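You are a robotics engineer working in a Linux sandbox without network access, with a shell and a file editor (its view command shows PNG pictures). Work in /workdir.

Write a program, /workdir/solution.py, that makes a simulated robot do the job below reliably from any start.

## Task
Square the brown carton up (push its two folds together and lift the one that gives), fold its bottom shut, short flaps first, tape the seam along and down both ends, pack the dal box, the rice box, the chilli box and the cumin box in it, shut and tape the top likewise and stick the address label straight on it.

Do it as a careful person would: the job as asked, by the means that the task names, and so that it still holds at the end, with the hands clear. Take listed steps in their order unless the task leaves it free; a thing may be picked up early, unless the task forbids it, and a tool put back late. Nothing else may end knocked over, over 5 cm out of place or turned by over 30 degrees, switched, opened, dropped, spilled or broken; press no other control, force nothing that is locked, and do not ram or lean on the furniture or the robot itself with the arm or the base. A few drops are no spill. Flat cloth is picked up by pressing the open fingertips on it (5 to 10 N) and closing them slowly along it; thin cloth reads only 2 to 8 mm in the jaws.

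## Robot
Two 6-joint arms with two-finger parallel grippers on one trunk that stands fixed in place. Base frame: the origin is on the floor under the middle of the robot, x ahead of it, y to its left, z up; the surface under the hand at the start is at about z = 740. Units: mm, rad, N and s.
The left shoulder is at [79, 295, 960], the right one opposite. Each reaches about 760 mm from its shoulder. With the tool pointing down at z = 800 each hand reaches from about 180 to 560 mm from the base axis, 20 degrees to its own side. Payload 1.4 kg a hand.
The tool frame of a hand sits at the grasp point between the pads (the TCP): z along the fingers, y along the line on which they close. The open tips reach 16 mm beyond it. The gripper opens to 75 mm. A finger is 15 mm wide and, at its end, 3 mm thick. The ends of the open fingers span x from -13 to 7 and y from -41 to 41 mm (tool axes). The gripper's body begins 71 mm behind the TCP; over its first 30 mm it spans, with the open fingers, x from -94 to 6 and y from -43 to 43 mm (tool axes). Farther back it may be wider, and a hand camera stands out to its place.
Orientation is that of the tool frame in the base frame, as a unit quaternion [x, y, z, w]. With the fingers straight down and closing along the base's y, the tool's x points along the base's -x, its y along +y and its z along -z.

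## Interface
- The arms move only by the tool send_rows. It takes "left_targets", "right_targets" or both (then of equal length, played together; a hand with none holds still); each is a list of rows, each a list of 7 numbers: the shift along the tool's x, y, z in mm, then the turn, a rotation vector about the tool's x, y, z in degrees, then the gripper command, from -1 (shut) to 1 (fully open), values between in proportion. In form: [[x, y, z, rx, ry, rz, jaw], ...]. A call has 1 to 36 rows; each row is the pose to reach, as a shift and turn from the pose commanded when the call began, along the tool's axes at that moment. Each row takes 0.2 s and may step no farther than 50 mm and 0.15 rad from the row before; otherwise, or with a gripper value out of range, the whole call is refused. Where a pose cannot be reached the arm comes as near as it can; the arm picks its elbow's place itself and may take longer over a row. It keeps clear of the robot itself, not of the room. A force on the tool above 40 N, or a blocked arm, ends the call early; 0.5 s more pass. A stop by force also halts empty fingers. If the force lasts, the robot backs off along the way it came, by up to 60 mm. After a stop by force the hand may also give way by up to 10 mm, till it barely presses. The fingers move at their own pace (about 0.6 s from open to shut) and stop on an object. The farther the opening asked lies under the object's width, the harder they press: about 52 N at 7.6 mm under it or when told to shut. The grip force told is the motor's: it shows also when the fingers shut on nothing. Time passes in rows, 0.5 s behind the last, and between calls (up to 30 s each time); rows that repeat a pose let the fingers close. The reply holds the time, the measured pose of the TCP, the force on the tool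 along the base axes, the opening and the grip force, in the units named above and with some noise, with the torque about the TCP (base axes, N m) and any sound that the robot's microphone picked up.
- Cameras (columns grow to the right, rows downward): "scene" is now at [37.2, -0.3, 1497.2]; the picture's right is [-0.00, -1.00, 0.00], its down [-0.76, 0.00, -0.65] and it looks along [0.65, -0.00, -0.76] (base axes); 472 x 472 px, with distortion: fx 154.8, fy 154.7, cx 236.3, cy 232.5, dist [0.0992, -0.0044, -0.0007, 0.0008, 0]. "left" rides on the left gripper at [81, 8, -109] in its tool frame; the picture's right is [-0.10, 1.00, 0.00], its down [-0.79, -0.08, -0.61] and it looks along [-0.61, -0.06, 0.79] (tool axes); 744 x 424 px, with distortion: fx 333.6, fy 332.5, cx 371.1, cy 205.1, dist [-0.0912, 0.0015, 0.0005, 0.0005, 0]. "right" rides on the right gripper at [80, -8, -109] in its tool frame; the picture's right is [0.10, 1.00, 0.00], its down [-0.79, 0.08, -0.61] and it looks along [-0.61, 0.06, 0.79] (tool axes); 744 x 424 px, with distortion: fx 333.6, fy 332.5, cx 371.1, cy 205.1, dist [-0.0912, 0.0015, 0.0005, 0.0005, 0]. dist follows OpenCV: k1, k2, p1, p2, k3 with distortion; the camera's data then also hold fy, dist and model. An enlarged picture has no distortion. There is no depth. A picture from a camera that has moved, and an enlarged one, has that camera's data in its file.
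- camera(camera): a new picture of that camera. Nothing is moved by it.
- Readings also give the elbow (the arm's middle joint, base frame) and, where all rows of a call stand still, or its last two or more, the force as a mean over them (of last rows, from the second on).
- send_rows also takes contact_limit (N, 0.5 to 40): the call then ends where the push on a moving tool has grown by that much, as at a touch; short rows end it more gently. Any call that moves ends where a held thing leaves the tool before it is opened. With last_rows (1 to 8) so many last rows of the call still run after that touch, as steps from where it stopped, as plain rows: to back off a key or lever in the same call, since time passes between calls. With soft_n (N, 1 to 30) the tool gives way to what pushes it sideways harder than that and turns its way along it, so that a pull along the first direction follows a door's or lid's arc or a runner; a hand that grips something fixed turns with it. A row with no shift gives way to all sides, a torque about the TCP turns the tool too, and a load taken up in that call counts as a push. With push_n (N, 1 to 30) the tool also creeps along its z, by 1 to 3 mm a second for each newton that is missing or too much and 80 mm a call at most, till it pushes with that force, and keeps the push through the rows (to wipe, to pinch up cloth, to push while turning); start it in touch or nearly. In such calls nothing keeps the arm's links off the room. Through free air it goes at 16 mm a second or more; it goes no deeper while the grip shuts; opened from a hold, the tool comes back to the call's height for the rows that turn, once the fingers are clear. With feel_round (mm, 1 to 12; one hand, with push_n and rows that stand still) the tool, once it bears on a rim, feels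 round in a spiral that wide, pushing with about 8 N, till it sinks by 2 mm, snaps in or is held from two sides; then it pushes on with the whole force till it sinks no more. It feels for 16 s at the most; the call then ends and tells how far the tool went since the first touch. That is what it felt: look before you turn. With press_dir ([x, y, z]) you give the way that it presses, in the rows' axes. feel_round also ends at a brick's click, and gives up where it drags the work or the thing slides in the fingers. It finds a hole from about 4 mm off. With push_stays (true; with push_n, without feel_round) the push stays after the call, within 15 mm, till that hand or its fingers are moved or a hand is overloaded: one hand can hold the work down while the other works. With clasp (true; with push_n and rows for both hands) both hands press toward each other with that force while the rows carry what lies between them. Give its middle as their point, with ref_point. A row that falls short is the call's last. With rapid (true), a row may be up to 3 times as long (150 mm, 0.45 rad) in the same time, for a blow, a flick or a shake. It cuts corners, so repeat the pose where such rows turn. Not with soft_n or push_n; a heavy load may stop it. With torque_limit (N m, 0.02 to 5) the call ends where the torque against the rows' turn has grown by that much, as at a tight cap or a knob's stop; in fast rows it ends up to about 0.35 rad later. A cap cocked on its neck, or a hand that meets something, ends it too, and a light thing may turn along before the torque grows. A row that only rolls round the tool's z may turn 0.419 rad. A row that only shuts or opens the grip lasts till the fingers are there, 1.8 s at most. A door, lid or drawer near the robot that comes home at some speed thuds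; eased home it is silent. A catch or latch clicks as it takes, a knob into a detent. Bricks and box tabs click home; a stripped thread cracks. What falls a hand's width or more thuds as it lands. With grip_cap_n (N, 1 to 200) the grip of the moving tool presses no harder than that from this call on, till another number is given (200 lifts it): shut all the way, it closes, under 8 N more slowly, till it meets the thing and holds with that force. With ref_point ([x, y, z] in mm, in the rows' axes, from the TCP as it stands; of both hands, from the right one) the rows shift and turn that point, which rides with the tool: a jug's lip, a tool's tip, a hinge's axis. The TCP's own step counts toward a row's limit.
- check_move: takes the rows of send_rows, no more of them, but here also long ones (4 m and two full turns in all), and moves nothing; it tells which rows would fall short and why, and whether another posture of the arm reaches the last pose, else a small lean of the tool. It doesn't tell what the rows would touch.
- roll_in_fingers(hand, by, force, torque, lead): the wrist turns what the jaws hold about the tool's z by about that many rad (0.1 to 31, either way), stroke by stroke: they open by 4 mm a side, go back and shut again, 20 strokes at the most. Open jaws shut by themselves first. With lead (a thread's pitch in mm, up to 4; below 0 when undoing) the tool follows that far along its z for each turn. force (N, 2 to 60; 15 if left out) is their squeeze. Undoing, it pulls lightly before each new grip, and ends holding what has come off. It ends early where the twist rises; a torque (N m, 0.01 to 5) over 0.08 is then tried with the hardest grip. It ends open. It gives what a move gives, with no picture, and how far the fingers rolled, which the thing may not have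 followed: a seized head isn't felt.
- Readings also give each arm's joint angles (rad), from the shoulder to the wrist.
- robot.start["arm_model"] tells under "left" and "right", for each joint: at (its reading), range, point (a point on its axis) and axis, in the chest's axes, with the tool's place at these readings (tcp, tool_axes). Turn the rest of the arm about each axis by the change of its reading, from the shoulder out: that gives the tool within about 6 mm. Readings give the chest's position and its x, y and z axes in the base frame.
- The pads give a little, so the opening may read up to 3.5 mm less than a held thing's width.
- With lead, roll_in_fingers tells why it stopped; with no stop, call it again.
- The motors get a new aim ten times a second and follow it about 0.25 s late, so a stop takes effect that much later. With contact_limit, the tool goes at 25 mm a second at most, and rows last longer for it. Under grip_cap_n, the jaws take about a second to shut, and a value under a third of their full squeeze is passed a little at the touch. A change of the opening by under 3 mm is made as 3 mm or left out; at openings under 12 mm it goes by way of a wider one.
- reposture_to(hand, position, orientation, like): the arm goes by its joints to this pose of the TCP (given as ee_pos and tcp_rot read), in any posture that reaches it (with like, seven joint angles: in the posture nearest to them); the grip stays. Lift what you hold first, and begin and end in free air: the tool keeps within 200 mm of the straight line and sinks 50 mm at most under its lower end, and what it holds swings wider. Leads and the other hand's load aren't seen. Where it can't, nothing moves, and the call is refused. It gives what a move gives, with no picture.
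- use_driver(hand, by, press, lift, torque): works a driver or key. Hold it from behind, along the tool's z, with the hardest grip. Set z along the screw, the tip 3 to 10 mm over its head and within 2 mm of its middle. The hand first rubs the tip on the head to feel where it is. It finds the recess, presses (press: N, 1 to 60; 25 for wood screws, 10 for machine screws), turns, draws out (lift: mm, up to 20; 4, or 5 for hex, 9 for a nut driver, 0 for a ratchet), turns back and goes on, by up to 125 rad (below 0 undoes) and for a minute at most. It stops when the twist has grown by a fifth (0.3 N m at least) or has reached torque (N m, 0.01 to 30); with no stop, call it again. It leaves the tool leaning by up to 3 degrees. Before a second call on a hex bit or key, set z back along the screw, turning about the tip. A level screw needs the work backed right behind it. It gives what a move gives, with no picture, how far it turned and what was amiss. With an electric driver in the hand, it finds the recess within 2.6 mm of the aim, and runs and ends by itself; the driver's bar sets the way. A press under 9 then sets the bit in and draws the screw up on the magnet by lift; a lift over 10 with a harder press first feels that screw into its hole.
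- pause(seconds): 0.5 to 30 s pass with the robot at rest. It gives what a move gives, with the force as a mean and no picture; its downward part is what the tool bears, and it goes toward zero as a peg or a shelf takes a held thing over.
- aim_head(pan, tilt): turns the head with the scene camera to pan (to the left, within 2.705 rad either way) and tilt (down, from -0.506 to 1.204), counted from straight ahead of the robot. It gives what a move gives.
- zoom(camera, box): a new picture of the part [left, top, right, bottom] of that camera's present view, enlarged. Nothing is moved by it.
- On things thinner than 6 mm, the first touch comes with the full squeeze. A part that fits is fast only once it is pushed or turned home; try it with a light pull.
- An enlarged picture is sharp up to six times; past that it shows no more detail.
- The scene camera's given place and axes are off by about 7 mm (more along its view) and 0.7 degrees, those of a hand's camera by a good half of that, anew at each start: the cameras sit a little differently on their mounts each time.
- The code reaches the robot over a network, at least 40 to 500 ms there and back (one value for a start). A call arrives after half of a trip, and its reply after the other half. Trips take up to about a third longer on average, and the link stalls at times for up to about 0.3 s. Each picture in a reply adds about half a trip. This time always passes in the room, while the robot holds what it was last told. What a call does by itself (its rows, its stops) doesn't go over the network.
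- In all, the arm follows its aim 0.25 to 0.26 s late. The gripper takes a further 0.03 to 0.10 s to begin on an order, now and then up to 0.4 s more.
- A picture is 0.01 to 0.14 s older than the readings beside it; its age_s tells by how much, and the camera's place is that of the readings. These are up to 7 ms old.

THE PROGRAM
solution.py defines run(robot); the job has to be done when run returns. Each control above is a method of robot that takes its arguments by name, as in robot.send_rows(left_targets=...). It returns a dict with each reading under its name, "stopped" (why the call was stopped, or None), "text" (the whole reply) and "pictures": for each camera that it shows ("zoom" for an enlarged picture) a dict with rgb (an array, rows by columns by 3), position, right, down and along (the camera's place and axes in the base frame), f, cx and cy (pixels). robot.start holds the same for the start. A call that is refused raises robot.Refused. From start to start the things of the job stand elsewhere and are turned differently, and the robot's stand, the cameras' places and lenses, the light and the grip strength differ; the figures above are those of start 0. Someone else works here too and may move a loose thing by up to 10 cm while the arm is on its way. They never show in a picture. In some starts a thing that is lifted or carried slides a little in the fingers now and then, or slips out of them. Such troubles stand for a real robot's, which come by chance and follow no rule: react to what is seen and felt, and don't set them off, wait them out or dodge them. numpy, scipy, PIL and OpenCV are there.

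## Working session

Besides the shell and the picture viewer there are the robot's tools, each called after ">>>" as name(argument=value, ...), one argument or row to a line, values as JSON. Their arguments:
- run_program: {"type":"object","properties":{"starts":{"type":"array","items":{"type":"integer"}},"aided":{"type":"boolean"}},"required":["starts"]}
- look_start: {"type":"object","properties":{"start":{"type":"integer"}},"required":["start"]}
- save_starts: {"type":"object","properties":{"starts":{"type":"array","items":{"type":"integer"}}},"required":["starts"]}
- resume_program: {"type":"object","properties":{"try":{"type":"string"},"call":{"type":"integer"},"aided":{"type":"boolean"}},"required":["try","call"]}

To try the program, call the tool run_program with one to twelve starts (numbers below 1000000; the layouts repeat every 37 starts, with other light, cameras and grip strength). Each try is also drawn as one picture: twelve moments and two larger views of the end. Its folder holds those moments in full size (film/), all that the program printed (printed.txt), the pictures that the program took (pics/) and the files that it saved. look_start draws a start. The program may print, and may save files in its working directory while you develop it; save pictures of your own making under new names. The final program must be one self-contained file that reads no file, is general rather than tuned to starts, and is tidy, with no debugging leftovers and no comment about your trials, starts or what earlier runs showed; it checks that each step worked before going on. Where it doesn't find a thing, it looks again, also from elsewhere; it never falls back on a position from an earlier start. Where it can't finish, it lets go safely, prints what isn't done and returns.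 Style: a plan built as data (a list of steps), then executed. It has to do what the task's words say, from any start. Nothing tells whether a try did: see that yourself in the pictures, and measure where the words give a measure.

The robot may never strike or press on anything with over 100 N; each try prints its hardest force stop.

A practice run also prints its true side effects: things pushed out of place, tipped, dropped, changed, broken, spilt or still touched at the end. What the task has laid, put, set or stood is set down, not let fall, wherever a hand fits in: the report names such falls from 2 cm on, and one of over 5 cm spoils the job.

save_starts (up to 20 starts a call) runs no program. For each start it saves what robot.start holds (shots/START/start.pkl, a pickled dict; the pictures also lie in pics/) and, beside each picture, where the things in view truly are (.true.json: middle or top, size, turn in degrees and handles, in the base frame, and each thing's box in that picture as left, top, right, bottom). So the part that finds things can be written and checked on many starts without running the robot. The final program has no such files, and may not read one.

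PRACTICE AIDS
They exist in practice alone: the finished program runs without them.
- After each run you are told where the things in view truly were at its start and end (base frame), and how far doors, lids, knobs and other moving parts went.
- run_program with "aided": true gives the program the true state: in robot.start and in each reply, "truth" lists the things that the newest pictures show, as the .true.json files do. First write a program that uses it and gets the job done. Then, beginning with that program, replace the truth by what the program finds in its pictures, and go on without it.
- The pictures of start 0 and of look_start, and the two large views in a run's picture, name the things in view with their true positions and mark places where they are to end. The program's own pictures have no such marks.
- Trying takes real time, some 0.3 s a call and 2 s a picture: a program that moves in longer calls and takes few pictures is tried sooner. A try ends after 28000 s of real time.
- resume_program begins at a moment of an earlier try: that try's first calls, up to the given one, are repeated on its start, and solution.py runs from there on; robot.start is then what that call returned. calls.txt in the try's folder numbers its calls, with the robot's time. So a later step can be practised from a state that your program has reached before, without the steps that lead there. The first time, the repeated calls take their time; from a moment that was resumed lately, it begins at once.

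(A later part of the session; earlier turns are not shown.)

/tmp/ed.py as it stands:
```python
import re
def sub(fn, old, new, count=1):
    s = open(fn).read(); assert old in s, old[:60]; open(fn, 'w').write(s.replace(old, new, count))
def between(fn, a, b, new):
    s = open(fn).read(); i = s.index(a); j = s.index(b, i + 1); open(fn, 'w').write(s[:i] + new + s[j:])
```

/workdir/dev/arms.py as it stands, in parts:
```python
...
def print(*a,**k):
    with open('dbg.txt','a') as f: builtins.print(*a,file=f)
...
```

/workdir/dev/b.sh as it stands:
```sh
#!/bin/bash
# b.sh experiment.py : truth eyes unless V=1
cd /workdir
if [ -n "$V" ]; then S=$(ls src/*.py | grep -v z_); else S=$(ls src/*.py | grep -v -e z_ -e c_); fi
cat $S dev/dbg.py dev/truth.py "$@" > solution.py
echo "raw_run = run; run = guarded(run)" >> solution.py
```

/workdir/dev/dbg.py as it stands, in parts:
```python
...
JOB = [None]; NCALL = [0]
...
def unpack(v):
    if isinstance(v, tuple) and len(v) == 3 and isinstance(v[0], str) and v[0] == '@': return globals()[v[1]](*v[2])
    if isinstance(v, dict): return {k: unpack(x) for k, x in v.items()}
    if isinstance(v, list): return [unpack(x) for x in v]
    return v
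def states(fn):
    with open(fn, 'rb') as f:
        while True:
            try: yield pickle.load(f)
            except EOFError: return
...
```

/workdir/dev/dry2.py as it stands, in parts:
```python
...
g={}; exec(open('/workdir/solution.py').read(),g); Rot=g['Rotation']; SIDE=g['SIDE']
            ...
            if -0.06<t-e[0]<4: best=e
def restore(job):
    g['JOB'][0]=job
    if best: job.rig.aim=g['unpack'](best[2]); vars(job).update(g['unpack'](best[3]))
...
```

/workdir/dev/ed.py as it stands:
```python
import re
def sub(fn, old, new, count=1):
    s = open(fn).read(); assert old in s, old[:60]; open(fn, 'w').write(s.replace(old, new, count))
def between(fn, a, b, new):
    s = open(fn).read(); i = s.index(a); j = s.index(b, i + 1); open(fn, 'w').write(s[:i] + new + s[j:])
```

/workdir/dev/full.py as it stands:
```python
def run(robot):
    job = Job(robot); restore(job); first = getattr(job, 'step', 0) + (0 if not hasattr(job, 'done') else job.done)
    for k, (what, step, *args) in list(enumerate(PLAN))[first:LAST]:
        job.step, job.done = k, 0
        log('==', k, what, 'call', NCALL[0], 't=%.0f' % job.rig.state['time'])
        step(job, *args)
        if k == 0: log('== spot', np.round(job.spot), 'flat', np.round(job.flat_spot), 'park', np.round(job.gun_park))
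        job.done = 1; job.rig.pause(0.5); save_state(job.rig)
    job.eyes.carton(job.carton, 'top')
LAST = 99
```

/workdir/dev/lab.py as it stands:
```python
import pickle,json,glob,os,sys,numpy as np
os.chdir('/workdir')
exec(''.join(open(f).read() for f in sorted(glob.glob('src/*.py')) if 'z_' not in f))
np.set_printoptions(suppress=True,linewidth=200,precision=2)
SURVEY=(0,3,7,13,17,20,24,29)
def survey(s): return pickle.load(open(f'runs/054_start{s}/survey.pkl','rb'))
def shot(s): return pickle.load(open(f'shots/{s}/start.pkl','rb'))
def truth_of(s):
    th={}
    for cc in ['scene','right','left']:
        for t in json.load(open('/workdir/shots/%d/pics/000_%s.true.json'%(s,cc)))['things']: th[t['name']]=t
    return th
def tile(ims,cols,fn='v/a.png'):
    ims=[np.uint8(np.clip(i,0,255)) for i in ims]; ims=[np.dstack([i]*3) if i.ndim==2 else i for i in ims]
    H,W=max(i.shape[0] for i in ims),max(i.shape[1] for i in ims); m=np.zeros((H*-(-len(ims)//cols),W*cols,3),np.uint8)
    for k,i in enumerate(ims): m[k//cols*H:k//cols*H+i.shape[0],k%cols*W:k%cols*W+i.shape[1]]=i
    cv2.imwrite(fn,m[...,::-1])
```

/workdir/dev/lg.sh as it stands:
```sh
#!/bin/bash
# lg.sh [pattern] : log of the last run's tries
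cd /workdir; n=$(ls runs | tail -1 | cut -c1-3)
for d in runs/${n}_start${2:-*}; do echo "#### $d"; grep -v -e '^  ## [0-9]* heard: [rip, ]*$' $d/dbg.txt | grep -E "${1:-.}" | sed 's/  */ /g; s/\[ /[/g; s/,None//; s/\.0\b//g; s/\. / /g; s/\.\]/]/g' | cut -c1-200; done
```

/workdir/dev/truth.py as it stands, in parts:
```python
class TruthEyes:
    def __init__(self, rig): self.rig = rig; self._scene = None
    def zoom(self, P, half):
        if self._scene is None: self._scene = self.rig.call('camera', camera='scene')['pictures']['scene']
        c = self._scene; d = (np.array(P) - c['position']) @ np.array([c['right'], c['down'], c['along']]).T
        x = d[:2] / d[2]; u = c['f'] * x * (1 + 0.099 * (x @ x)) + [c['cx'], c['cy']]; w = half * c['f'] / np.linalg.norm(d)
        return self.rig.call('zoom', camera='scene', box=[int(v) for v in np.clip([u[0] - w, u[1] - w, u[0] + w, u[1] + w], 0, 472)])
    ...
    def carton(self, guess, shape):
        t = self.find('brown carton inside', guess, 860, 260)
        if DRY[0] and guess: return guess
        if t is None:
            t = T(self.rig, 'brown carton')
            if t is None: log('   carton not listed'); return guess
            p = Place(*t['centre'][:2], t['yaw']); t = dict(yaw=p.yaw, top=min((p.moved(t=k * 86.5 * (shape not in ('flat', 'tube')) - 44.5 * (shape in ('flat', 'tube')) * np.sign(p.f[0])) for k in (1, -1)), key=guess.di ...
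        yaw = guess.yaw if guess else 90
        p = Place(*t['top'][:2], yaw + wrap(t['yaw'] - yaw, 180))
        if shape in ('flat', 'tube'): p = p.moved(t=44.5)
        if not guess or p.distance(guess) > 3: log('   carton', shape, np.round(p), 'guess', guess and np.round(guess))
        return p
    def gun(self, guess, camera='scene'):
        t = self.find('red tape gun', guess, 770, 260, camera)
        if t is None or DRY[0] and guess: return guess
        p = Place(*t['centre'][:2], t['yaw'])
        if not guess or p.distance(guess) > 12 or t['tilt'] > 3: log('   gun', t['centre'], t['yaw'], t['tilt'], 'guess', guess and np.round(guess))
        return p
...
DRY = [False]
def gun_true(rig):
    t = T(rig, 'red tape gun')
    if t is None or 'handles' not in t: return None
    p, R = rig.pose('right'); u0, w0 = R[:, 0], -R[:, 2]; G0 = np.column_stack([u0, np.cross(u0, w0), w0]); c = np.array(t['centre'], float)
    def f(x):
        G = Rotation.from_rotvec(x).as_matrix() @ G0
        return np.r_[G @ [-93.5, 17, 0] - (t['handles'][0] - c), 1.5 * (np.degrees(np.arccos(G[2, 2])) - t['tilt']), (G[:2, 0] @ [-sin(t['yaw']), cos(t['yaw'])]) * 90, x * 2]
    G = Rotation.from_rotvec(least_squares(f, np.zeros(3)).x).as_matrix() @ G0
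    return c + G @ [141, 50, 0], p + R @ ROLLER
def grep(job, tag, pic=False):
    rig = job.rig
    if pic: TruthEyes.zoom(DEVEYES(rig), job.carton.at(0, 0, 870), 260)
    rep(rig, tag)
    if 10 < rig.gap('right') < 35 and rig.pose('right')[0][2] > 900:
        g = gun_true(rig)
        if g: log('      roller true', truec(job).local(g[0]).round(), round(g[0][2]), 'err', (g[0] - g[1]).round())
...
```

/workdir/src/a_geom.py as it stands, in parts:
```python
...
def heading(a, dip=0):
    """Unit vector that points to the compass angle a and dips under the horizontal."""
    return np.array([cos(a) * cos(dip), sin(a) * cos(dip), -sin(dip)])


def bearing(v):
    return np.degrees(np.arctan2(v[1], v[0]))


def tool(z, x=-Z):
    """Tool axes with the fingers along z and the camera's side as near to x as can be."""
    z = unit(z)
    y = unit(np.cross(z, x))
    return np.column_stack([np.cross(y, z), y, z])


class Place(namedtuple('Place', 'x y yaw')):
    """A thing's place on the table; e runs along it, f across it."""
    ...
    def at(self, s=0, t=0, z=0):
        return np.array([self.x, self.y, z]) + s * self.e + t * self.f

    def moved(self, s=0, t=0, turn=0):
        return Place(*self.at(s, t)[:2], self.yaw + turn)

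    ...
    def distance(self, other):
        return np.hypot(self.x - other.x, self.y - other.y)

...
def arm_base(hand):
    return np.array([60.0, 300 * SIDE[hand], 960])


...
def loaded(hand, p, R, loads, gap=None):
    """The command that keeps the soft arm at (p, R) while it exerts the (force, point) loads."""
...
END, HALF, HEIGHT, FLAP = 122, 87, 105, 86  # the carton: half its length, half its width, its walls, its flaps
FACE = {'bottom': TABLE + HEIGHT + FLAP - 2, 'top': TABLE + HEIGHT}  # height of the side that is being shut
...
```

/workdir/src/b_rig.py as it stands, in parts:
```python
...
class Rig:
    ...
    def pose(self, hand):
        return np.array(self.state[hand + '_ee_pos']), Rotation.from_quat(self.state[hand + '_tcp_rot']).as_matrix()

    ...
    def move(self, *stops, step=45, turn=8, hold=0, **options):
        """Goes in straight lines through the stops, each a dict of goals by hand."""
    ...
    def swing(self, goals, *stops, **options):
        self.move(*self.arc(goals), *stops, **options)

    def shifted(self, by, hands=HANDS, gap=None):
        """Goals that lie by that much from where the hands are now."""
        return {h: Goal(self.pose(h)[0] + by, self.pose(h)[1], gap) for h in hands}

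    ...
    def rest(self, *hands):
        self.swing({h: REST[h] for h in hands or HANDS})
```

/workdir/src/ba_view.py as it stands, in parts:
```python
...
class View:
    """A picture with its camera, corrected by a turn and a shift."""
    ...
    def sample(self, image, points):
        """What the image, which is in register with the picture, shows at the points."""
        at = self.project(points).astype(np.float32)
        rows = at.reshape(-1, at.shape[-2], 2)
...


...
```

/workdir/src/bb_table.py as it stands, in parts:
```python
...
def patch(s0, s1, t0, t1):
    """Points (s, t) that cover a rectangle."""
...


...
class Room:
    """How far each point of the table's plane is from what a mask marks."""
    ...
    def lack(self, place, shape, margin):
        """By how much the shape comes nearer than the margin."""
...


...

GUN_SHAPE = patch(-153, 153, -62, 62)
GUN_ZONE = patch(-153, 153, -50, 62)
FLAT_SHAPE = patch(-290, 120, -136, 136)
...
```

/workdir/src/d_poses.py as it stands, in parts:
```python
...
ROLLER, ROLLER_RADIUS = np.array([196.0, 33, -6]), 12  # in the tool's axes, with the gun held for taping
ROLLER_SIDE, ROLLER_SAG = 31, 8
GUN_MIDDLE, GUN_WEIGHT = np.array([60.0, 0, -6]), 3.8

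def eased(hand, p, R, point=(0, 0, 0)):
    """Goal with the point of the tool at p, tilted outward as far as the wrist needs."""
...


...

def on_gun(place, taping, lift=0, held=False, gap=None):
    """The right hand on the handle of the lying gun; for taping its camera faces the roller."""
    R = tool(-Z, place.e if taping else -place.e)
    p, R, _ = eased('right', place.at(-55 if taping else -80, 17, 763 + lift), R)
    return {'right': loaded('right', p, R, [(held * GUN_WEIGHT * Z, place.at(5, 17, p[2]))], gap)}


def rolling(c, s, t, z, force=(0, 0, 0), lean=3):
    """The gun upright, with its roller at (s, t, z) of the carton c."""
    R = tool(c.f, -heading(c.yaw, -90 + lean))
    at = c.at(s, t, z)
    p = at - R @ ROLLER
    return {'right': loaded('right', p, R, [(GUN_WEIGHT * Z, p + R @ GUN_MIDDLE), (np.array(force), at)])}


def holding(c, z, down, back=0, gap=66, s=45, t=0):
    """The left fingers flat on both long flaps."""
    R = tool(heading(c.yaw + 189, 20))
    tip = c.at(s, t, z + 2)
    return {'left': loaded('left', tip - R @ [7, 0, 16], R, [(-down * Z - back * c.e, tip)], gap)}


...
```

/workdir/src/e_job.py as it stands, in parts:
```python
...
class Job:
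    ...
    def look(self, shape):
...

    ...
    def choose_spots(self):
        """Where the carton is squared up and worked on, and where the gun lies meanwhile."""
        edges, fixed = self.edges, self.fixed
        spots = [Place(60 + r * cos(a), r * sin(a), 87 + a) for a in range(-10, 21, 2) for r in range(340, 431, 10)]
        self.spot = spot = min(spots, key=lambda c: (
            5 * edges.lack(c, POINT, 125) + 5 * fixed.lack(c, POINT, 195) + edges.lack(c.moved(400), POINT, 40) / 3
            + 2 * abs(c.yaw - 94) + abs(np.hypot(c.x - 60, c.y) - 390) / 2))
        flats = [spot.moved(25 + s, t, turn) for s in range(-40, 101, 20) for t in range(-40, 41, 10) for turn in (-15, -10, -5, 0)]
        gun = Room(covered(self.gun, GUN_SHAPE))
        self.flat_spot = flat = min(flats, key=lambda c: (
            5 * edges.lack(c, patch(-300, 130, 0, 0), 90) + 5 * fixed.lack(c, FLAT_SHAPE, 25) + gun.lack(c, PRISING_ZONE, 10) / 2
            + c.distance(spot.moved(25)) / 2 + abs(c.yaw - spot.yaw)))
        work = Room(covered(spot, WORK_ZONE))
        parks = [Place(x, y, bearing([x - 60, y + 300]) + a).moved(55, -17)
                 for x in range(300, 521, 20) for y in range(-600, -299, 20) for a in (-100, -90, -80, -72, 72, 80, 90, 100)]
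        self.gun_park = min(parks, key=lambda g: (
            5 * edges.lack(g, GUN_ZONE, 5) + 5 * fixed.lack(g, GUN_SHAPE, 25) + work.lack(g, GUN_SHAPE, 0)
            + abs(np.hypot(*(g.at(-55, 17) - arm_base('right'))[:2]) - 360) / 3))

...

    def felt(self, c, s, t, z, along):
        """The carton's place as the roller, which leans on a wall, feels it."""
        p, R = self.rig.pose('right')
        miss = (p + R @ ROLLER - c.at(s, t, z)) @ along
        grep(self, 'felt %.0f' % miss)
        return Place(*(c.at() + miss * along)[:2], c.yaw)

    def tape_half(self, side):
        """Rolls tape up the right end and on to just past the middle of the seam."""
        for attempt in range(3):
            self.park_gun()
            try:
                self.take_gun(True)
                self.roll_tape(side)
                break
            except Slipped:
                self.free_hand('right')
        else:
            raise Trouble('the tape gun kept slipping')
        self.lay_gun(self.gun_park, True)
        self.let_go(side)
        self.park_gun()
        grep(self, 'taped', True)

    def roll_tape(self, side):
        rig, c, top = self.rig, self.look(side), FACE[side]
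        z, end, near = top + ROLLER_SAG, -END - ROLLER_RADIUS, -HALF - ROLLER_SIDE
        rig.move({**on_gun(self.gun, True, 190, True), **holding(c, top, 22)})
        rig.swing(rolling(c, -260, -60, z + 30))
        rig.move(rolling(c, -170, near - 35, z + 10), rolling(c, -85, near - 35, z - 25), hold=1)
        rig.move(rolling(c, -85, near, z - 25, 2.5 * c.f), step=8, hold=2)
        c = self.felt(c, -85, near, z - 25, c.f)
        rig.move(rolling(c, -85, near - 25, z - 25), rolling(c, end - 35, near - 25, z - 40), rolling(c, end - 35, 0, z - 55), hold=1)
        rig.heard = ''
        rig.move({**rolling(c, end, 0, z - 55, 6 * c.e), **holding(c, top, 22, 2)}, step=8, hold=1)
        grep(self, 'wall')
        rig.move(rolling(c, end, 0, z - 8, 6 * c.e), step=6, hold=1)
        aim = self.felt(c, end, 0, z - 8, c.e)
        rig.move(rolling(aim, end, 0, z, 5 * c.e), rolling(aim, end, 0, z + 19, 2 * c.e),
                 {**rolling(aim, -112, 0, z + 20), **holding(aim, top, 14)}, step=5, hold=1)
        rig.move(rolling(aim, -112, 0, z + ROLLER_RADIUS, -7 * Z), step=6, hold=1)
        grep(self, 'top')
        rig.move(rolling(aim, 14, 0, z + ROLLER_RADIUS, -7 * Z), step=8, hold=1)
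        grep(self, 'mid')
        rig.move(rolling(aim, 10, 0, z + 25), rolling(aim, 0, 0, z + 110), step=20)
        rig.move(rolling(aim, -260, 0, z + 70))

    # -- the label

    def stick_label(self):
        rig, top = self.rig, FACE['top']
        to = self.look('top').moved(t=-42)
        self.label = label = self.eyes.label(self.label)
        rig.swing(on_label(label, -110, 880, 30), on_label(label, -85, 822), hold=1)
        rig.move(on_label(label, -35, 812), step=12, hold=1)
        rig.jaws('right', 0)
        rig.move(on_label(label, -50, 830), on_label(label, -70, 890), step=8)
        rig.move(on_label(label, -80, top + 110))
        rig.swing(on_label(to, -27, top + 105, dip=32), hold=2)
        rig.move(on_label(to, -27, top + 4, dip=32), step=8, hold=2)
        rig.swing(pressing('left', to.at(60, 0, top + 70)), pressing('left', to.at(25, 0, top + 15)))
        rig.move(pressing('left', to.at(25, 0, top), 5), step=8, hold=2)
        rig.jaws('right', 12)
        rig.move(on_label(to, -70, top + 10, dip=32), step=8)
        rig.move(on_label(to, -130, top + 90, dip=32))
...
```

View /workdir/v/a.png

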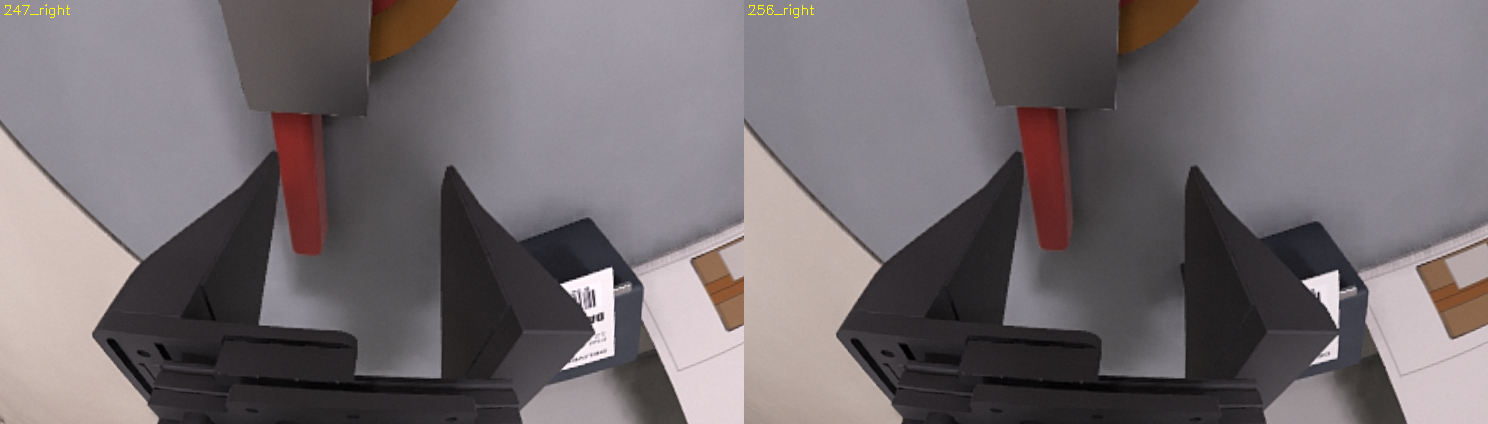

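```bash
cd /workdir; cat >> dev/lab.py <<'EOF'
def load(fn):
    d=json.load(open(fn[:-4]+'.json')); d={k:(np.array(v,float) if isinstance(v,list) and k not in('box',) else v) for k,v in d.items()}
    d['rgb']=cv2.imread(fn)[...,::-1].copy(); return d
def topview(view,place,z,s=(-200,200),t=(-120,120),res=1.0):
    S,Tt=np.meshgrid(np.arange(s[0],s[1],res),np.arange(t[0],t[1],res))
    return view.sample(view.picture['rgb'],place.at(0,0,z)+S[...,None]*place.e+Tt[...,None]*place.f)
EOF
ls runs/064_start7/pics/*zoom.png | tail -7 | tr '\n' ' '; cat runs/064_start7/pics/245_zoom.json | head -c 600; cat > /tmp/t.py <<'EOF'
exec(open('dev/lab.py').read())
ims=[]
z=sorted(glob.glob('runs/064_start7/pics/*zoom.png'))
p=load(z[-3]); ims.append(topview(View(p),Place(421,-468,153),780,res=0.6))
for tag,pic,tr,poses in survey(7):
    if tag=='gun':
        t=[t for t in tr if t['name']=='red tape gun'][0]; print(t); ims.append(topview(View(pic),Place(*t['centre'][:2],t['yaw']),780,res=0.6))
tile(ims,2)
EOF
python3 /tmp/t.py
```

```text
runs/064_start7/pics/230_zoom.png runs/064_start7/pics/232_zoom.png runs/064_start7/pics/239_zoom.png runs/064_start7/pics/245_zoom.png runs/064_start7/pics/254_zoom.png runs/064_start7/pics/262_zoom.png runs/064_start7/pics/271_zoom.png {"position": [31.4, -0.1, 1489.7], "right": [-0.0014, -1.0, 0.0], "down": [-0.8139, 0.0012, -0.5811], "along": [0.5811, -0.0008, -0.8139], "f": 890.4, "cx": -345.3, "cy": 67.0, "age_s": 0.036}
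```

View /workdir/v/a.png

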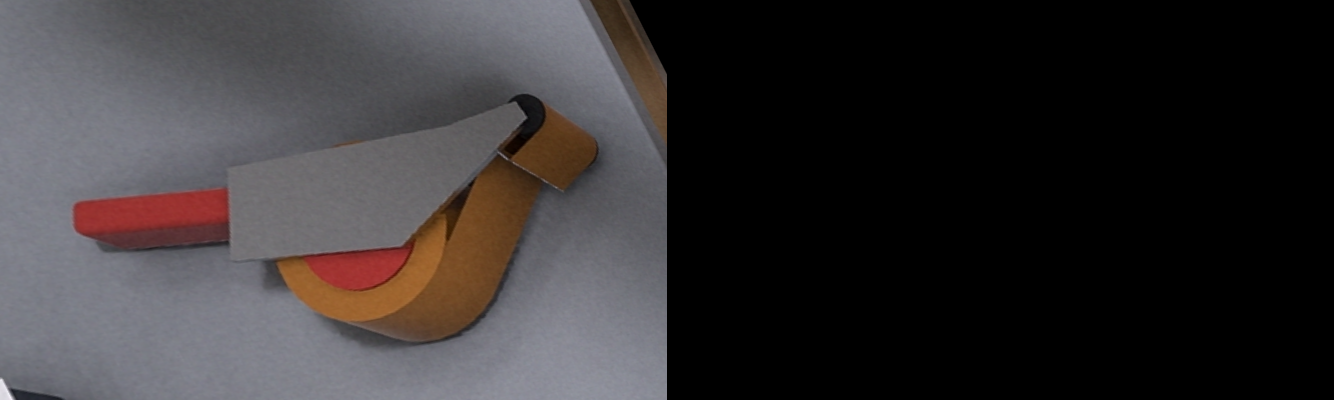

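```bash
cd /workdir; cat > /tmp/t.py <<'EOF'
exec(open('dev/lab.py').read())
ims=[]
print([x[0] for x in survey(7)])
for s in (7,20):
  for tag,pic,tr,poses in survey(s):
    if 'gun' in tag:
        t=[t for t in tr if t['name']=='red tape gun'][0]; g=Place(*t['centre'][:2],t['yaw']); im=np.ascontiguousarray(topview(View(pic),g,797,res=0.6))
        for u in range(-150,151,50):
            for v in range(-50,51,50): cv2.circle(im,(int((u+200)/.6),int((v+120)/.6)),2,(0,255,255),-1)
        ims.append(im)
print(t)
tile(ims,2)
EOF
python3 /tmp/t.py
```

```text
['scene', 'left', 'right', 'flat', 'red tape gun', 'address label', 'dal box', 'rice box', 'chilli box', 'cumin box', 'tip left', 'tip right', 'tip left', 'tip right', 'tip left', 'tip right', 'tip left', 'tip right', 'tip left', 'tip right', 'tip left', 'tip right', 'tip left', 'tip right']
{'name': 'red tape gun', 'centre': [409.0, -481.0, 769.0], 'size': [307.0, 125.0, 58.0], 'yaw': -6.0, 'tilt': 0, 'foot_top_z': [740.0, 798.0], 'handles': [[314.0, -488.0, 769.0]]}
```

View /workdir/v/a.png

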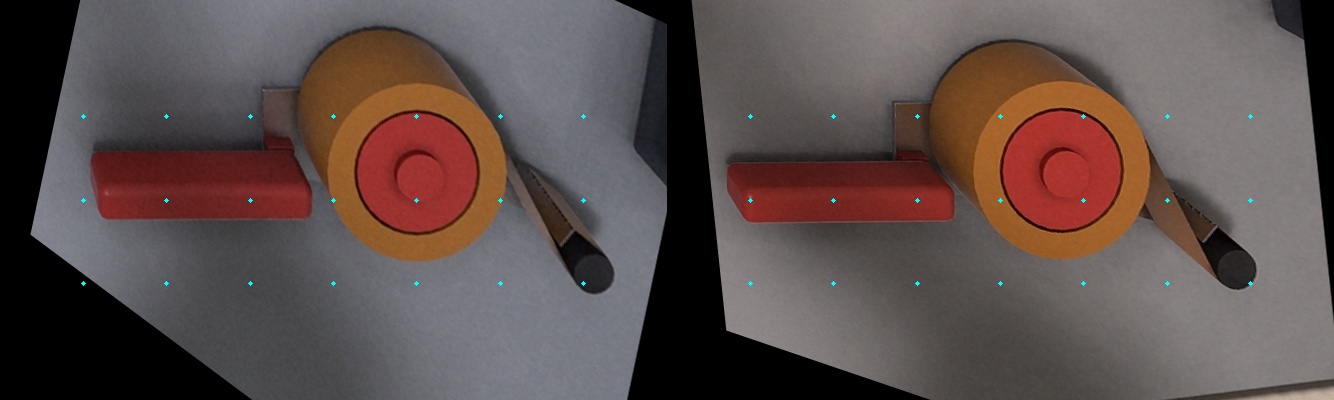

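```bash
cd /workdir; cat > /tmp/e1.py <<'EOF'
exec(open('dev/ed.py').read())
sub('src/bb_table.py', "GUN_SHAPE = patch(-153, 153, -62, 62)\nGUN_ZONE = patch(-153, 153, -50, 62)", "GUN_SHAPE = np.vstack([patch(-98, 20, -15, 15), patch(45, 150, -79, 26), patch(180, 208, 20, 45)])")
sub('src/d_poses.py', "np.array([60.0, 0, -6]), 3.8", "np.array([70.0, 0, -6]), 3.8")
between('src/d_poses.py', 'def on_gun', 'def holding', '''def on_gun(place, taping, lift=0, held=False, gap=None):
    """The right hand on the handle of the lying gun; for taping its camera faces the roller."""
    R = tool(-Z, place.e if taping else -place.e)
    p, R, _ = eased('right', place.at(0 if taping else -25, 0, 763 + lift), R)
    return {'right': loaded('right', p, R, [(held * GUN_WEIGHT * Z, place.at(GUN_MIDDLE[0], 0, p[2]))], gap)}


def rolling(c, face, s, t, z, force=(0, 0, 0)):
    """The gun with its roller at (s, t, z) of the carton: upright, or level if it lay with its plate up (face -1)."""
    R = tool(c.f, heading(c.yaw, 87 if face > 0 else 12) * [-face, -face, 1])
    at = c.at(s, t, z)
    p = at - R @ (ROLLER * [1, face, 1])
    return {'right': loaded('right', p, R, [(GUN_WEIGHT * Z, p + R @ GUN_MIDDLE), (np.array(force), at)])}


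''')
sub('src/e_job.py', "bearing([x - 60, y + 300]) + a).moved(55, -17)", "bearing([x - 60, y + 300]) + a)")
sub('src/e_job.py', "edges.lack(g, GUN_ZONE, 5)", "edges.lack(g, GUN_SHAPE, 5)")
sub('src/e_job.py', "np.hypot(*(g.at(-55, 17) - arm_base('right'))[:2])", "np.hypot(g.x - 60, g.y + 300)")
between('src/e_job.py', '    def felt', '    def tape_half', '')
between('src/e_job.py', '    def roll_tape', '    # -- the label', '''    def roll_tape(self, side):
        """The stroke runs the way that the roller pays the tape out, which depends on how the gun lay."""
        rig, c, top, face = self.rig, self.look(side), FACE[side], self.eyes.gun_face
        z, end, near = top + ROLLER_SAG, -END - ROLLER_RADIUS, -HALF - ROLLER_SIDE
        at = lambda *where: rolling(c, face, *where)

        def felt(where, along):
            """The carton's place as the roller, which leans on a wall, feels it."""
            p, R = rig.pose('right')
            miss = (p + R @ (ROLLER * [1, face, 1]) - c.at(*where)) @ along
            grep(self, 'felt %.0f' % miss)
            return Place(*(c.at() + miss * along)[:2], c.yaw)

        def wall(*heights):
            rig.move({**at(end, 0, z + heights[0], 6 * c.e), **holding(c, top, 22, 2)}, step=8, hold=1)
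            grep(self, 'wall')
            rig.move(at(end, 0, z + heights[1], 6 * c.e), step=6, hold=1)
            grep(self, 'wall', True)

        def seam(first, last):
            rig.move({**at(first, 0, z + 20), **holding(c, top, 16)}, at(first, 0, z + ROLLER_RADIUS, -7 * Z), step=6, hold=1)
            grep(self, 'top')
            rig.move(at(last, 0, z + ROLLER_RADIUS, -7 * Z), step=8, hold=1)
            grep(self, 'mid')

        rig.move({**on_gun(self.gun, True, 190, True), **holding(c, top, 22)})
        rig.swing(at(-230, -60, z + 30))
        rig.move(at(-170, near - 35, z + 10), at(-85, near - 35, z - 25), hold=1)
        rig.move(at(-85, near, z - 25, 2.5 * c.f), step=8, hold=2)
        c = felt((-85, near, z - 25), c.f)
        rig.move(at(-85, near - 25, z - 25), at(end - 35, near - 25, z - 40), at(end - 35, 0, z - (55 if face > 0 else 15)), hold=1)
        rig.heard = ''
        if face > 0:
            wall(-55, -8)
            c = felt((end, 0, z - 8), c.e)
            rig.move(at(end, 0, z, 5 * c.e), at(end, 0, z + 19, 2 * c.e), step=5)
            seam(-112, 14)
            rig.move(at(10, 0, z + 25), at(0, 0, z + 110), step=20)
        else:
            rig.move(at(end, 0, z - 15, 2 * c.e), step=8, hold=2)
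            c = felt((end, 0, z - 15), c.e)
            rig.move(at(end - 20, 0, z - 15), at(end - 20, 0, z + 45), at(14, 0, z + 45))
            seam(14, -112)
            rig.move(at(-112, 0, z + 20), at(end, 0, z + 19), at(end, 0, z, 3 * c.e), step=5)
            wall(-8, -55)
            rig.move(at(end - 15, 0, z - 55), at(end - 90, 0, z - 20), step=20)
        rig.move(at(-230, 0, z + 70))

''')
sub('dev/truth.py', """        p = Place(*t['centre'][:2], t['yaw'])
        if not guess or p.distance(guess) > 12 or t['tilt'] > 3""", """        self.gun_face = 1 if t['tilt'] < 90 else -1
        p = Place(*t['centre'][:2], t['yaw']).moved(-55, 17 * self.gun_face)
        if not guess or p.distance(guess) > 12 or 8 < t['tilt'] < 170""")
sub('dev/truth.py', "self._scene = None\n", "self._scene = None; self.gun_face = int(os.environ.get('FACE', 1))\n")
sub('dev/truth.py', "        if t is None or DRY[0] and guess: return guess\n        self.gun_face", "        if DRY[0]: return guess or Place(*t['centre'][:2], t['yaw']).moved(-55, 17)\n        if t is None: return guess\n        self.gun_face")
sub('dev/truth.py', "u0, w0 = R[:, 0], -R[:, 2];", "F = JOB[0].eyes.gun_face; u0, w0 = R[:, 0], -F * R[:, 2];")
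sub('dev/truth.py', "[141, 50, 0], p + R @ ROLLER", "[141, 50, 0], p + R @ (ROLLER * [1, F, 1])")
EOF
python3 /tmp/e1.py; grep -n "GUN_ZONE" src/*.py; dev/b.sh dev/full.py; for f in 1 -1 ; do FACE=$f L=1 S=7 python3 dev/dry2.py 2>&1 | grep -v -e '^== [0-9]' -e 'low 7[12]' -e fold_long -e turn_round | cut -c1-170 | head -8; done; grep -n "def gun_true" -A8 dev/truth.py | head -3
```

```text
== spot [448.  41.  93.] flat [447.  66.  93.] park [ 360. -500. -106.]
dry ok 1173 s 353 calls
== spot [448.  41.  93.] flat [447.  66.  93.] park [ 360. -500. -106.]
  !! reach right 3 7 [ 319. -294. 1074.] [-26. -63. 175. -32.  61.  83.] -0.2 ['run:1146', 'tape_half:372', 'roll_tape:410']
  !! reach right 4 11 [ 346. -241. 1097.] [  6. -47. 176. -56.  95.  80.] -0.9 ['run:1146', 'tape_half:372', 'roll_tape:411']
  !! reach right 3 10 [ 389. -290.  996.] [-14.  -4. 176. -86.  73.  82.] -0.9 ['run:1146', 'tape_half:372', 'roll_tape:413']
  !! reach right 3 7 [ 319. -294. 1074.] [-26. -63. 175. -32.  61.  83.] -0.2 ['run:1146', 'tape_half:372', 'roll_tape:410']
  !! reach right 4 11 [ 346. -241. 1097.] [  6. -47. 176. -56.  95.  80.] -0.9 ['run:1146', 'tape_half:372', 'roll_tape:411']
  !! reach right 3 10 [ 389. -290.  996.] [-14.  -4. 176. -86.  73.  82.] -0.9 ['run:1146', 'tape_half:372', 'roll_tape:413']
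  !! reach right 28 29 [ 417. -377.  953.] [-34.  17. 163. -87.  53.  80.] 0.5 ['tape_half:372', 'roll_tape:409', 'swing:232']
55:def gun_true(rig):
56-    t = T(rig, 'red tape gun')
57-    if t is None or 'handles' not in t: return None
```

```bash
cd /workdir; sed -i 's/87 if face > 0 else 12/87 if face > 0 else 26/' src/d_poses.py; sed -i 's/rig.swing(at(-230, -60, z + 30))/rig.swing(at(-230, -30, z + 30))/; s/rig.move(at(-170, near - 35, z + 10), at(-85, near - 35, z - 25), hold=1)/rig.move(at(-150, near - 30, z + 30), at(-85, near - 30, z - 25), hold=1)/' src/e_job.py; dev/b.sh dev/full.py; for f in 1 -1 ; do FACE=$f L=1 S=7 python3 dev/dry2.py 2>&1 | grep -v -e '^== [0-9]' -e 'low 7[12]' -e fold_long -e turn_round | cut -c1-170 | head -8; done
```

```text
== spot [448.  41.  93.] flat [447.  66.  93.] park [ 360. -500. -106.]
dry ok 1173 s 353 calls
== spot [448.  41.  93.] flat [447.  66.  93.] park [ 360. -500. -106.]
  !! reach right 11 15 [ 228. -263.  740.] [  15.   90.  190. -139.  105.   59.] -51.3 ['run:1146', 'tape_half:372', 'roll_tape:410']
  low 640 near 315 ['tape_half:372', 'roll_tape:410']
  !! reach right 17 36 [ 291. -236.  765.] [ 19.  39. 182. -89. 108.  65.] -7.3 ['run:1146', 'tape_half:372', 'roll_tape:411']
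  low 646 near 257 ['tape_half:372', 'roll_tape:411']
  !! reach right 0 4 [ 384. -211.  879.] [ 18.  17. 175. -87. 108.  66.] -0.2 ['run:1146', 'tape_half:372', 'roll_tape:411']
  !! reach right 2 11 [ 360. -262.  825.] [ -6.  32. 177. -93.  81.  69.] -5.5 ['run:1146', 'tape_half:372', 'roll_tape:413']
  !! reach right 2 8 [ 495. -265.  985.] [ -4.  18. 153. -87.  82.  67.] 0.5 ['run:1146', 'tape_half:372', 'roll_tape:422']
```

```bash
cd /workdir; cat > /tmp/e1.py <<'EOF'
exec(open('dev/ed.py').read())
between('src/e_job.py', '        rig.swing(at(-230, -30, z + 30))', "        rig.heard = ''", '''        rig.swing(at(-230, 0, z + 70))
        rig.move(at(-100, -40, z + 60), at(-30, near - 25, z + 50), at(-30, near - 25, z - 25), hold=1)
        rig.move(at(-30, near, z - 25, 2.5 * c.f), step=8, hold=2)
        c = felt((-30, near, z - 25), c.f)
        rig.move(at(-30, near - 20, z - 25), at(-30, near - 20, z + 45), at(-100, -40, z + 50), at(end - 35, 0, z + 45),
                 at(end - 30, 0, z - (55 if face > 0 else 15)), hold=1)
''')
EOF
python3 /tmp/e1.py; dev/b.sh dev/full.py; for f in 1 -1 ; do FACE=$f L=1 S=7 python3 dev/dry2.py 2>&1 | grep -v -e '^== [0-9]' -e 'low 7[12]' -e fold_long -e turn_round | cut -c1-170 | head -8; done
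```

```text
== spot [448.  41.  93.] flat [447.  66.  93.] park [ 360. -500. -106.]
dry ok 1178 s 353 calls
== spot [448.  41.  93.] flat [447.  66.  93.] park [ 360. -500. -106.]
  !! reach right 8 12 [ 335. -144.  975.] [ 44. -18. 177. -66. 131.  66.] -2.3 ['run:1147', 'tape_half:372', 'roll_tape:410']
  !! reach right 1 6 [ 356. -144.  899.] [ 41.  15. 175. -88. 130.  66.] 0.3 ['run:1147', 'tape_half:372', 'roll_tape:411']
  !! reach right 2 13 [ 347. -147.  976.] [ 40. -15. 176. -70. 127.  66.] -1.3 ['run:1147', 'tape_half:372', 'roll_tape:413']
  !! reach right 2 8 [ 482. -263.  978.] [ -3.  17. 156. -87.  82.  67.] 0.5 ['run:1147', 'tape_half:372', 'roll_tape:423']
  !! reach right 0 7 [ 483. -256.  978.] [ -1.  17. 157. -87.  86.  66.] 0.5 ['run:1147', 'tape_half:372', 'roll_tape:425']
  !! reach right 3 5 [ 473. -206.  999.] [  5.  14. 156. -87.  85.  71.] 0.5 ['tape_half:372', 'roll_tape:428', 'wall:397']
  !! reach right 10 21 [ 470. -206.  935.] [  5.  23. 157. -88.  85.  71.] -0.1 ['tape_half:372', 'roll_tape:428', 'wall:399']
```

```bash
cd /workdir; sed -i 's/87 if face > 0 else 26/87 if face > 0 else 34/' src/d_poses.py; sed -i 's/at(-30, near/at(-15, near/g; s/felt((-30, near/felt((-15, near/; s/at(-100, -40, z + \([56]0\))/at(-80, -30, z + \1)/g' src/e_job.py; dev/b.sh dev/full.py; for f in 1 -1 ; do FACE=$f L=1 S=7 python3 dev/dry2.py 2>&1 | grep -v -e '^== [0-9]' -e 'low 7[12]' -e fold_long -e turn_round | cut -c1-170 | head -8; done; sed -i 's/^def restore(job):/def restore(job):/' dev/dbg.py; cat > dev/e22.py <<'EOF'
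_restore = restore
def restore(job):
    _restore(job); job.gun_park = job.gun_park.moved(-55, 17); job.gun_home = job.gun_home.moved(-55, 17)
EOF
dev/b.sh dev/e22.py dev/full.py
```

```text
== spot [448.  41.  93.] flat [447.  66.  93.] park [ 360. -500. -106.]
dry ok 1179 s 353 calls
== spot [448.  41.  93.] flat [447.  66.  93.] park [ 360. -500. -106.]
  !! reach right 8 10 [ 327. -114. 1008.] [ 54.  -8. 174. -86. 141.  58.] 0.5 ['run:1147', 'tape_half:372', 'roll_tape:410']
  !! reach right 3 6 [ 352. -129. 1001.] [ 47.  -3. 173. -87. 137.  58.] 0.5 ['run:1147', 'tape_half:372', 'roll_tape:411']
  !! reach right 0 12 [ 356. -119.  998.] [ 46.  -2. 172. -87. 133.  58.] 0.5 ['run:1147', 'tape_half:372', 'roll_tape:413']
  !! reach right 11 13 [ 491. -181.  957.] [ 10.  23. 152. -87.  90.  64.] 0.5 ['tape_half:372', 'roll_tape:428', 'wall:399']
  !! reach right 2 8 [ 500. -228.  951.] [  5.  23. 152. -87.  92.  58.] 0.5 ['run:1147', 'tape_half:372', 'roll_tape:429']
  !! reach right 8 10 [ 327. -114. 1008.] [ 54.  -8. 174. -86. 141.  58.] 0.5 ['run:1147', 'tape_half:372', 'roll_tape:410']
  !! reach right 3 6 [ 352. -129. 1001.] [ 47.  -3. 173. -87. 137.  58.] 0.5 ['run:1147', 'tape_half:372', 'roll_tape:411']
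```

>>> resume_program(
  try="064_start7",
  call=204,
  aided=true,
)

```text
start 7: the program ran to its end; ended at 471 s after 0 calls; force stops 0; side effects: kit carton front bottom is still touched; picture: runs/065_start7/film.png
truly, at the start (base frame, mm): dal box middle [325.0, 212.0, 773.0], turned 136.0 degrees; brown carton inside top [411.0, -1.0, 828.0], turned -85.0 degrees; rice box middle [560.0, 304.0, 773.0], turned 102.0 degrees; chilli box middle [635.0, 34.0, 770.0], turned -93.0 degrees; cumin box middle [468.0, 210.0, 770.0], turned 0.0 degrees; address label middle [659.0, -411.0, 815.0], turned -89.0 degrees; brown carton back bottom flap middle [378.0, -175.0, 752.0], turned to 0.0 degrees (shut 90.0, open 0.0); brown carton front bottom flap middle [362.0, -6.0, 742.0], turned to 0.0 degrees (shut 90.0, open 0.0); brown carton back wall middle [471.0, -166.0, 752.0], turned to 178.0 degrees (shut 90.0, open 0.0); brown carton left bottom flap middle [362.0, 30.0, 749.0], turned to 0.0 degrees (shut 90.0, open 0.0); brown carton left wall middle [452.0, 38.0, 749.0], turned to 2.0 degrees (shut 90.0, open 0.0); brown carton back top flap middle [565.0, -157.0, 752.0], turned to 0.0 degrees (shut 90.0, open 0.0); brown carton front top flap middle [549.0, 12.0, 742.0], turned to 0.0 degrees (shut 90.0, open 0.0); brown carton left top flap middle [541.0, 47.0, 749.0], turned to 0.0 degrees (shut 90.0, open 0.0); red tape gun middle [436.0, -494.0, 769.0], turned 12.0 degrees
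truly, at the end (base frame, mm): brown carton middle [377.0, 87.0, 876.0], turned -90.0 degrees; dal box middle [322.0, 421.0, 773.0], turned -179.0 degrees; brown carton inside top [463.0, 87.0, 921.0], turned -90.0 degrees; rice box middle [637.0, 303.0, 773.0], turned -88.0 degrees; chilli box middle [614.0, 426.0, 770.0], turned -180.0 degrees; cumin box middle [461.0, 444.0, 770.0], turned 2.0 degrees; address label middle [659.0, -411.0, 815.0], turned -89.0 degrees; brown carton front bottom flap middle [415.0, 87.0, 946.0], turned to 63.7 degrees (shut 90.0, open 0.0); brown carton back bottom flap middle [516.0, 80.0, 953.0], turned to 53.4 degrees (shut 90.0, open 0.0); brown carton right bottom flap middle [465.0, 5.0, 922.0], turned to 91.6 degrees (shut 90.0, open 0.0); brown carton back wall middle [550.0, 80.0, 876.0], turned to 92.3 degrees (shut 90.0, open 0.0); brown carton front top flap middle [377.0, 87.0, 783.0], turned to 0.3 degrees (shut 90.0, open 0.0); red tape gun middle [446.0, -438.0, 767.0], turned 173.0 degrees; leaflet middle [798.0, -114.0, 873.0], turned -86.0 degrees
truly, parts that move: brown carton back bottom flap turns from 90 (shut) to 0 (open) degrees: 0 at the start, -1.5 to 90.3 on the way, 53.4 at the end; brown carton front bottom flap turns from 90 (shut) to 0 (open) degrees: 0 at the start, -1.5 to 90.3 on the way, 63.7 at the end; brown carton back wall turns from 90 (shut) to 0 (open) degrees: 178 at the start, 91.9 to 178 on the way, 92.3 at the end; brown carton left bottom flap turns from 90 (shut) to 0 (open) degrees: 0 at the start, 0 to 98.7 on the way, 91.1 at the end; brown carton left wall turns from 90 (shut) to 0 (open) degrees: 2 at the start, 2 to 2 on the way, 2 at the end; brown carton back top flap turns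 from 90 (shut) to 0 (open) degrees: 0 at the start, 0 to 2.5 on the way, 2.4 at the end; brown carton front top flap turns from 90 (shut) to 0 (open) degrees: 0 at the start, 0 to 4.1 on the way, 0.3 at the end; brown carton left top flap turns from 90 (shut) to 0 (open) degrees: 0 at the start, 0 to 0 on the way, 0 at the end
```

```bash
cd /workdir; dev/lg.sh | cut -c1-175 | head -90
```

```text
#### runs/065_start7
restored None 470.9
e)
 ~~~~~~~^^^^^
 File "solution.py", line 1144, in restore
 _restore(job); job.gun_park = job.gun_park.moved(-55, 17); job.gun_home = job.gun_home.moved(-55, 17)
 ^^^^^^^^^^^^^^^^^^
AttributeError: 'NoneType' object has no attribute 'moved'
```

```bash
cd /workdir; cat > dev/e22.py <<'EOF'
def restore(job):
    JOB[0] = job; rig = job.rig
    e = list(states('/workdir/runs/064_start7/state2.pkl'))[-1]; vars(job).update(unpack(e[3]))
    job.edges, job.fixed = Room.__new__(Room), Room.__new__(Room); job.edges.free, job.fixed.free = pickle.load(open('/workdir/runs/064_start7/rooms.pkl', 'rb'))
    job.gun_park = job.gun_park.moved(-55, 17); job.gun_home = job.gun_home.moved(-55, 17); job.step, job.done = 8, 0
    rig.move(rig.shifted(100 * Z, ['left'])); rig.rest()
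EOF
dev/b.sh dev/e22.py dev/full.py
```

```text
(no output)
```

>>> resume_program(
  try="064_start7",
  call=204,
  aided=true,
)

```text
start 7: the program ran to its end; ended at 753 s after 126 calls; force stops 0; side effects: none; picture: runs/066_start7/film.png
truly, at the start (base frame, mm): dal box middle [325.0, 212.0, 773.0], turned 136.0 degrees; brown carton inside top [411.0, -1.0, 828.0], turned -85.0 degrees; rice box middle [560.0, 304.0, 773.0], turned 102.0 degrees; chilli box middle [635.0, 34.0, 770.0], turned -93.0 degrees; cumin box middle [468.0, 210.0, 770.0], turned 0.0 degrees; address label middle [659.0, -411.0, 815.0], turned -89.0 degrees; brown carton back bottom flap middle [378.0, -175.0, 752.0], turned to 0.0 degrees (shut 90.0, open 0.0); brown carton front bottom flap middle [362.0, -6.0, 742.0], turned to 0.0 degrees (shut 90.0, open 0.0); brown carton back wall middle [471.0, -166.0, 752.0], turned to 178.0 degrees (shut 90.0, open 0.0); brown carton left bottom flap middle [362.0, 30.0, 749.0], turned to 0.0 degrees (shut 90.0, open 0.0); brown carton left wall middle [452.0, 38.0, 749.0], turned to 2.0 degrees (shut 90.0, open 0.0); brown carton back top flap middle [565.0, -157.0, 752.0], turned to 0.0 degrees (shut 90.0, open 0.0); brown carton front top flap middle [549.0, 12.0, 742.0], turned to 0.0 degrees (shut 90.0, open 0.0); brown carton left top flap middle [541.0, 47.0, 749.0], turned to 0.0 degrees (shut 90.0, open 0.0); red tape gun middle [436.0, -494.0, 769.0], turned 12.0 degrees
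truly, at the end (base frame, mm): brown carton middle [547.0, 46.0, 876.0], turned 93.0 degrees; dal box middle [322.0, 421.0, 773.0], turned -179.0 degrees; brown carton inside top [460.0, 41.0, 921.0], turned 93.0 degrees; rice box middle [637.0, 303.0, 773.0], turned -88.0 degrees; chilli box middle [614.0, 426.0, 770.0], turned -180.0 degrees; cumin box middle [461.0, 444.0, 770.0], turned 2.0 degrees; address label middle [659.0, -411.0, 815.0], turned -89.0 degrees; brown carton left wall middle [467.0, -77.0, 876.0], turned to 87.7 degrees (shut 90.0, open 0.0); brown carton right wall middle [452.0, 166.0, 876.0], turned to 87.7 degrees (shut 90.0, open 0.0); brown carton left top flap middle [467.0, -77.0, 787.0], turned to 0.0 degrees (shut 90.0, open 0.0); brown carton right top flap middle [453.0, 166.0, 787.0], turned to 0.0 degrees (shut 90.0, open 0.0); brown carton right bottom flap middle [453.0, 123.0, 922.0], turned to 91.5 degrees (shut 90.0, open 0.0); brown carton left bottom flap middle [466.0, -34.0, 922.0], turned to 91.0 degrees (shut 90.0, open 0.0); brown carton back wall middle [373.0, 42.0, 876.0], turned to 92.3 degrees (shut 90.0, open 0.0); brown carton back bottom flap middle [416.0, 45.0, 927.0], turned to 90.3 degrees (shut 90.0, open 0.0); brown carton front bottom flap middle [503.0, 44.0, 927.0], turned to 90.3 degrees (shut 90.0, open 0.0)
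truly, parts that move: brown carton back bottom flap turns from 90 (shut) to 0 (open) degrees: 0 at the start, 0 to 90.3 on the way, 90.3 at the end; brown carton front bottom flap turns from 90 (shut) to 0 (open) degrees: 0 at the start, 0 to 90.3 on the way, 90.3 at the end; brown carton back wall turns from 90 (shut) to 0 (open) degrees: 178 at the start, 92.3 to 178 on the way, 92.3 at the end; brown carton left bottom flap turns from 90 (shut) to 0 (open) degrees: 0 at the start, 0 to 91.1 on the way, 91 at the end; brown carton left wall turns from 90 (shut) to 0 (open) degrees: 2 at the start, 2 to 87.7 on the way, 87.7 at the end; brown carton back top flap turns from 90 (shut) to 0 (open) degrees: 0 at the start, -0.5 to 1.4 on the way, -0.1 at the end; brown carton front top flap turns from 90 (shut) to 0 (open) degrees: 0 at the start, 0 to 1.6 on the way, 1.1 at the end; brown carton left top flap turns from 90 (shut) to 0 (open) degrees: 0 at the start, 0 to 0 on the way, 0 at the end
```

```bash
cd /workdir; dev/lg.sh | grep -v '!! reach' | sed 's/l tip[^|]*| //' | cut -c1-150 | head -100
```

```text
#### runs/066_start7
== 8 hold the bottom down call 2 t=476
 carton bottom [464 87 90] guess [442 37 93]
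 carton bottom [465 48 97] guess [448 41 93]
creased t=493 C:([379,37,876],-83,90)
held t=504 l tip[458 97 920] e[66 -28 90] F[0 0 21] g66 i:([465,47,921],-83) lw:87.7
== 9 tape one end and half the seam of the bottom call 19 t=505
 gun [446, -438, 767] 173 176 guess [425 -466 159]
felt 11 t=552 r tip[392 -136 1055] e[-3 -2 -49] F[1 0 -4] g22 i:([465,47,921],-83) lw:87.7
 roller true [-24 -116] 913 err [-9 1 -2]
felt -8 t=557 r tip[533 -235 1058] e[4 -19 -43] F[2 -2 -4] g22 i:([465,47,921],-83) lw:87.7
 roller true [-141 5] 919 err [-9 0 1]
top t=565 r tip[512 -91 1081] e[3 3 42] F[-1 -1 4] g22 i:([465,47,921],-83) lw:87.7
 roller true [4 -3] 943 err [-8 3 4]
mid t=569 r tip[527 -212 1076] e[1 4 25] F[0 1 1] g22 i:([465,47,921],-83) lw:87.7
 roller true [-112 -8] 942 err [-10 6 5]
wall t=577 r tip[523 -205 1069] e[0 -4 -38] F[0 0 -4] g22 i:([465,47,921],-83) lw:87.7
 roller true [-102 -23] 948 err [-8 1 5]
wall t=579 r tip[524 -204 1056] e[0 -3 -4] F[2 -1 -2] g22 i:([465,47,921],-83) lw:87.7
 roller true [-93 -11] 942 err [-9 1 5]
 ## 582 heard: snap
taped t=607 i:([465,47,921],-83)
== 10 turn the carton round call 63 t=608
 carton bottom [458 58 134] guess [448 41 135]
 carton bottom [464 57 220] guess [448 41 225]
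== 11 hold the bottom down call 86 t=653
 carton bottom [458 41 93] guess [448 41 93]
creased t=653 i:([458,41,921],93)
held t=664 l tip[457 91 921] e[62 -29 89] F[1 0 21] g67 i:([458,41,921],93) lw:87.7
== 12 tape the other end and half of the bottom call 91 t=666
felt 5 t=689 r tip[372 -133 1050] e[-4 1 -49] F[-1 -1 -5] g22 i:([461,41,921],93)
 roller true [-21 -116] 904 err [-1 3 -5]
felt -4 t=694 r tip[499 -241 1057] e[1 -14 -45] F[0 -2 -3] g22 i:([461,41,921],93)
 roller true [-134 3] 917 err [1 4 -1]
top t=701 r tip[491 -95 1082] e[4 5 45] F[-3 -2 2] g22 i:([461,41,921],93)
 roller true [10 1] 942 err [3 4 1]
mid t=705 r tip[498 -216 1078] e[3 6 30] F[0 2 3] g22 i:([460,41,921],93)
 roller true [-106 -4] 941 err [-0 8 3]
wall t=714 r tip[491 -212 1070] e[-1 -4 -42] F[-1 0 -3] g22 i:([460,41,921],93) lw:87.7
 roller true [-91 -17] 942 err [6 10 -1]
wall t=716 r tip[493 -209 1059] e[-1 -2 -6] F[-1 -2 0] g22 i:([460,41,921],93) lw:87.7
 roller true [-82 -4] 941 err [6 8 1]
 ## 718 heard: rip, snap
taped t=743 i:([460,41,921],93)
== 13 turn the carton over call 123 t=745
 ## 752 left hand out of reach, approached as far as the arm can: row 3 (row 3
^^^^
 File "solution.py", line 1017, in send
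 try: _send(self, rows, options)
 ~~~~~^^^^^^^^^^^^^^^^^^^^^
 File "solution.py", line 222, in send
 raise (Slipped if 'left the tool' in why else Trouble)('a move ended early: ' + why)
<run_path>.Trouble: a move ended early: out of reach
```

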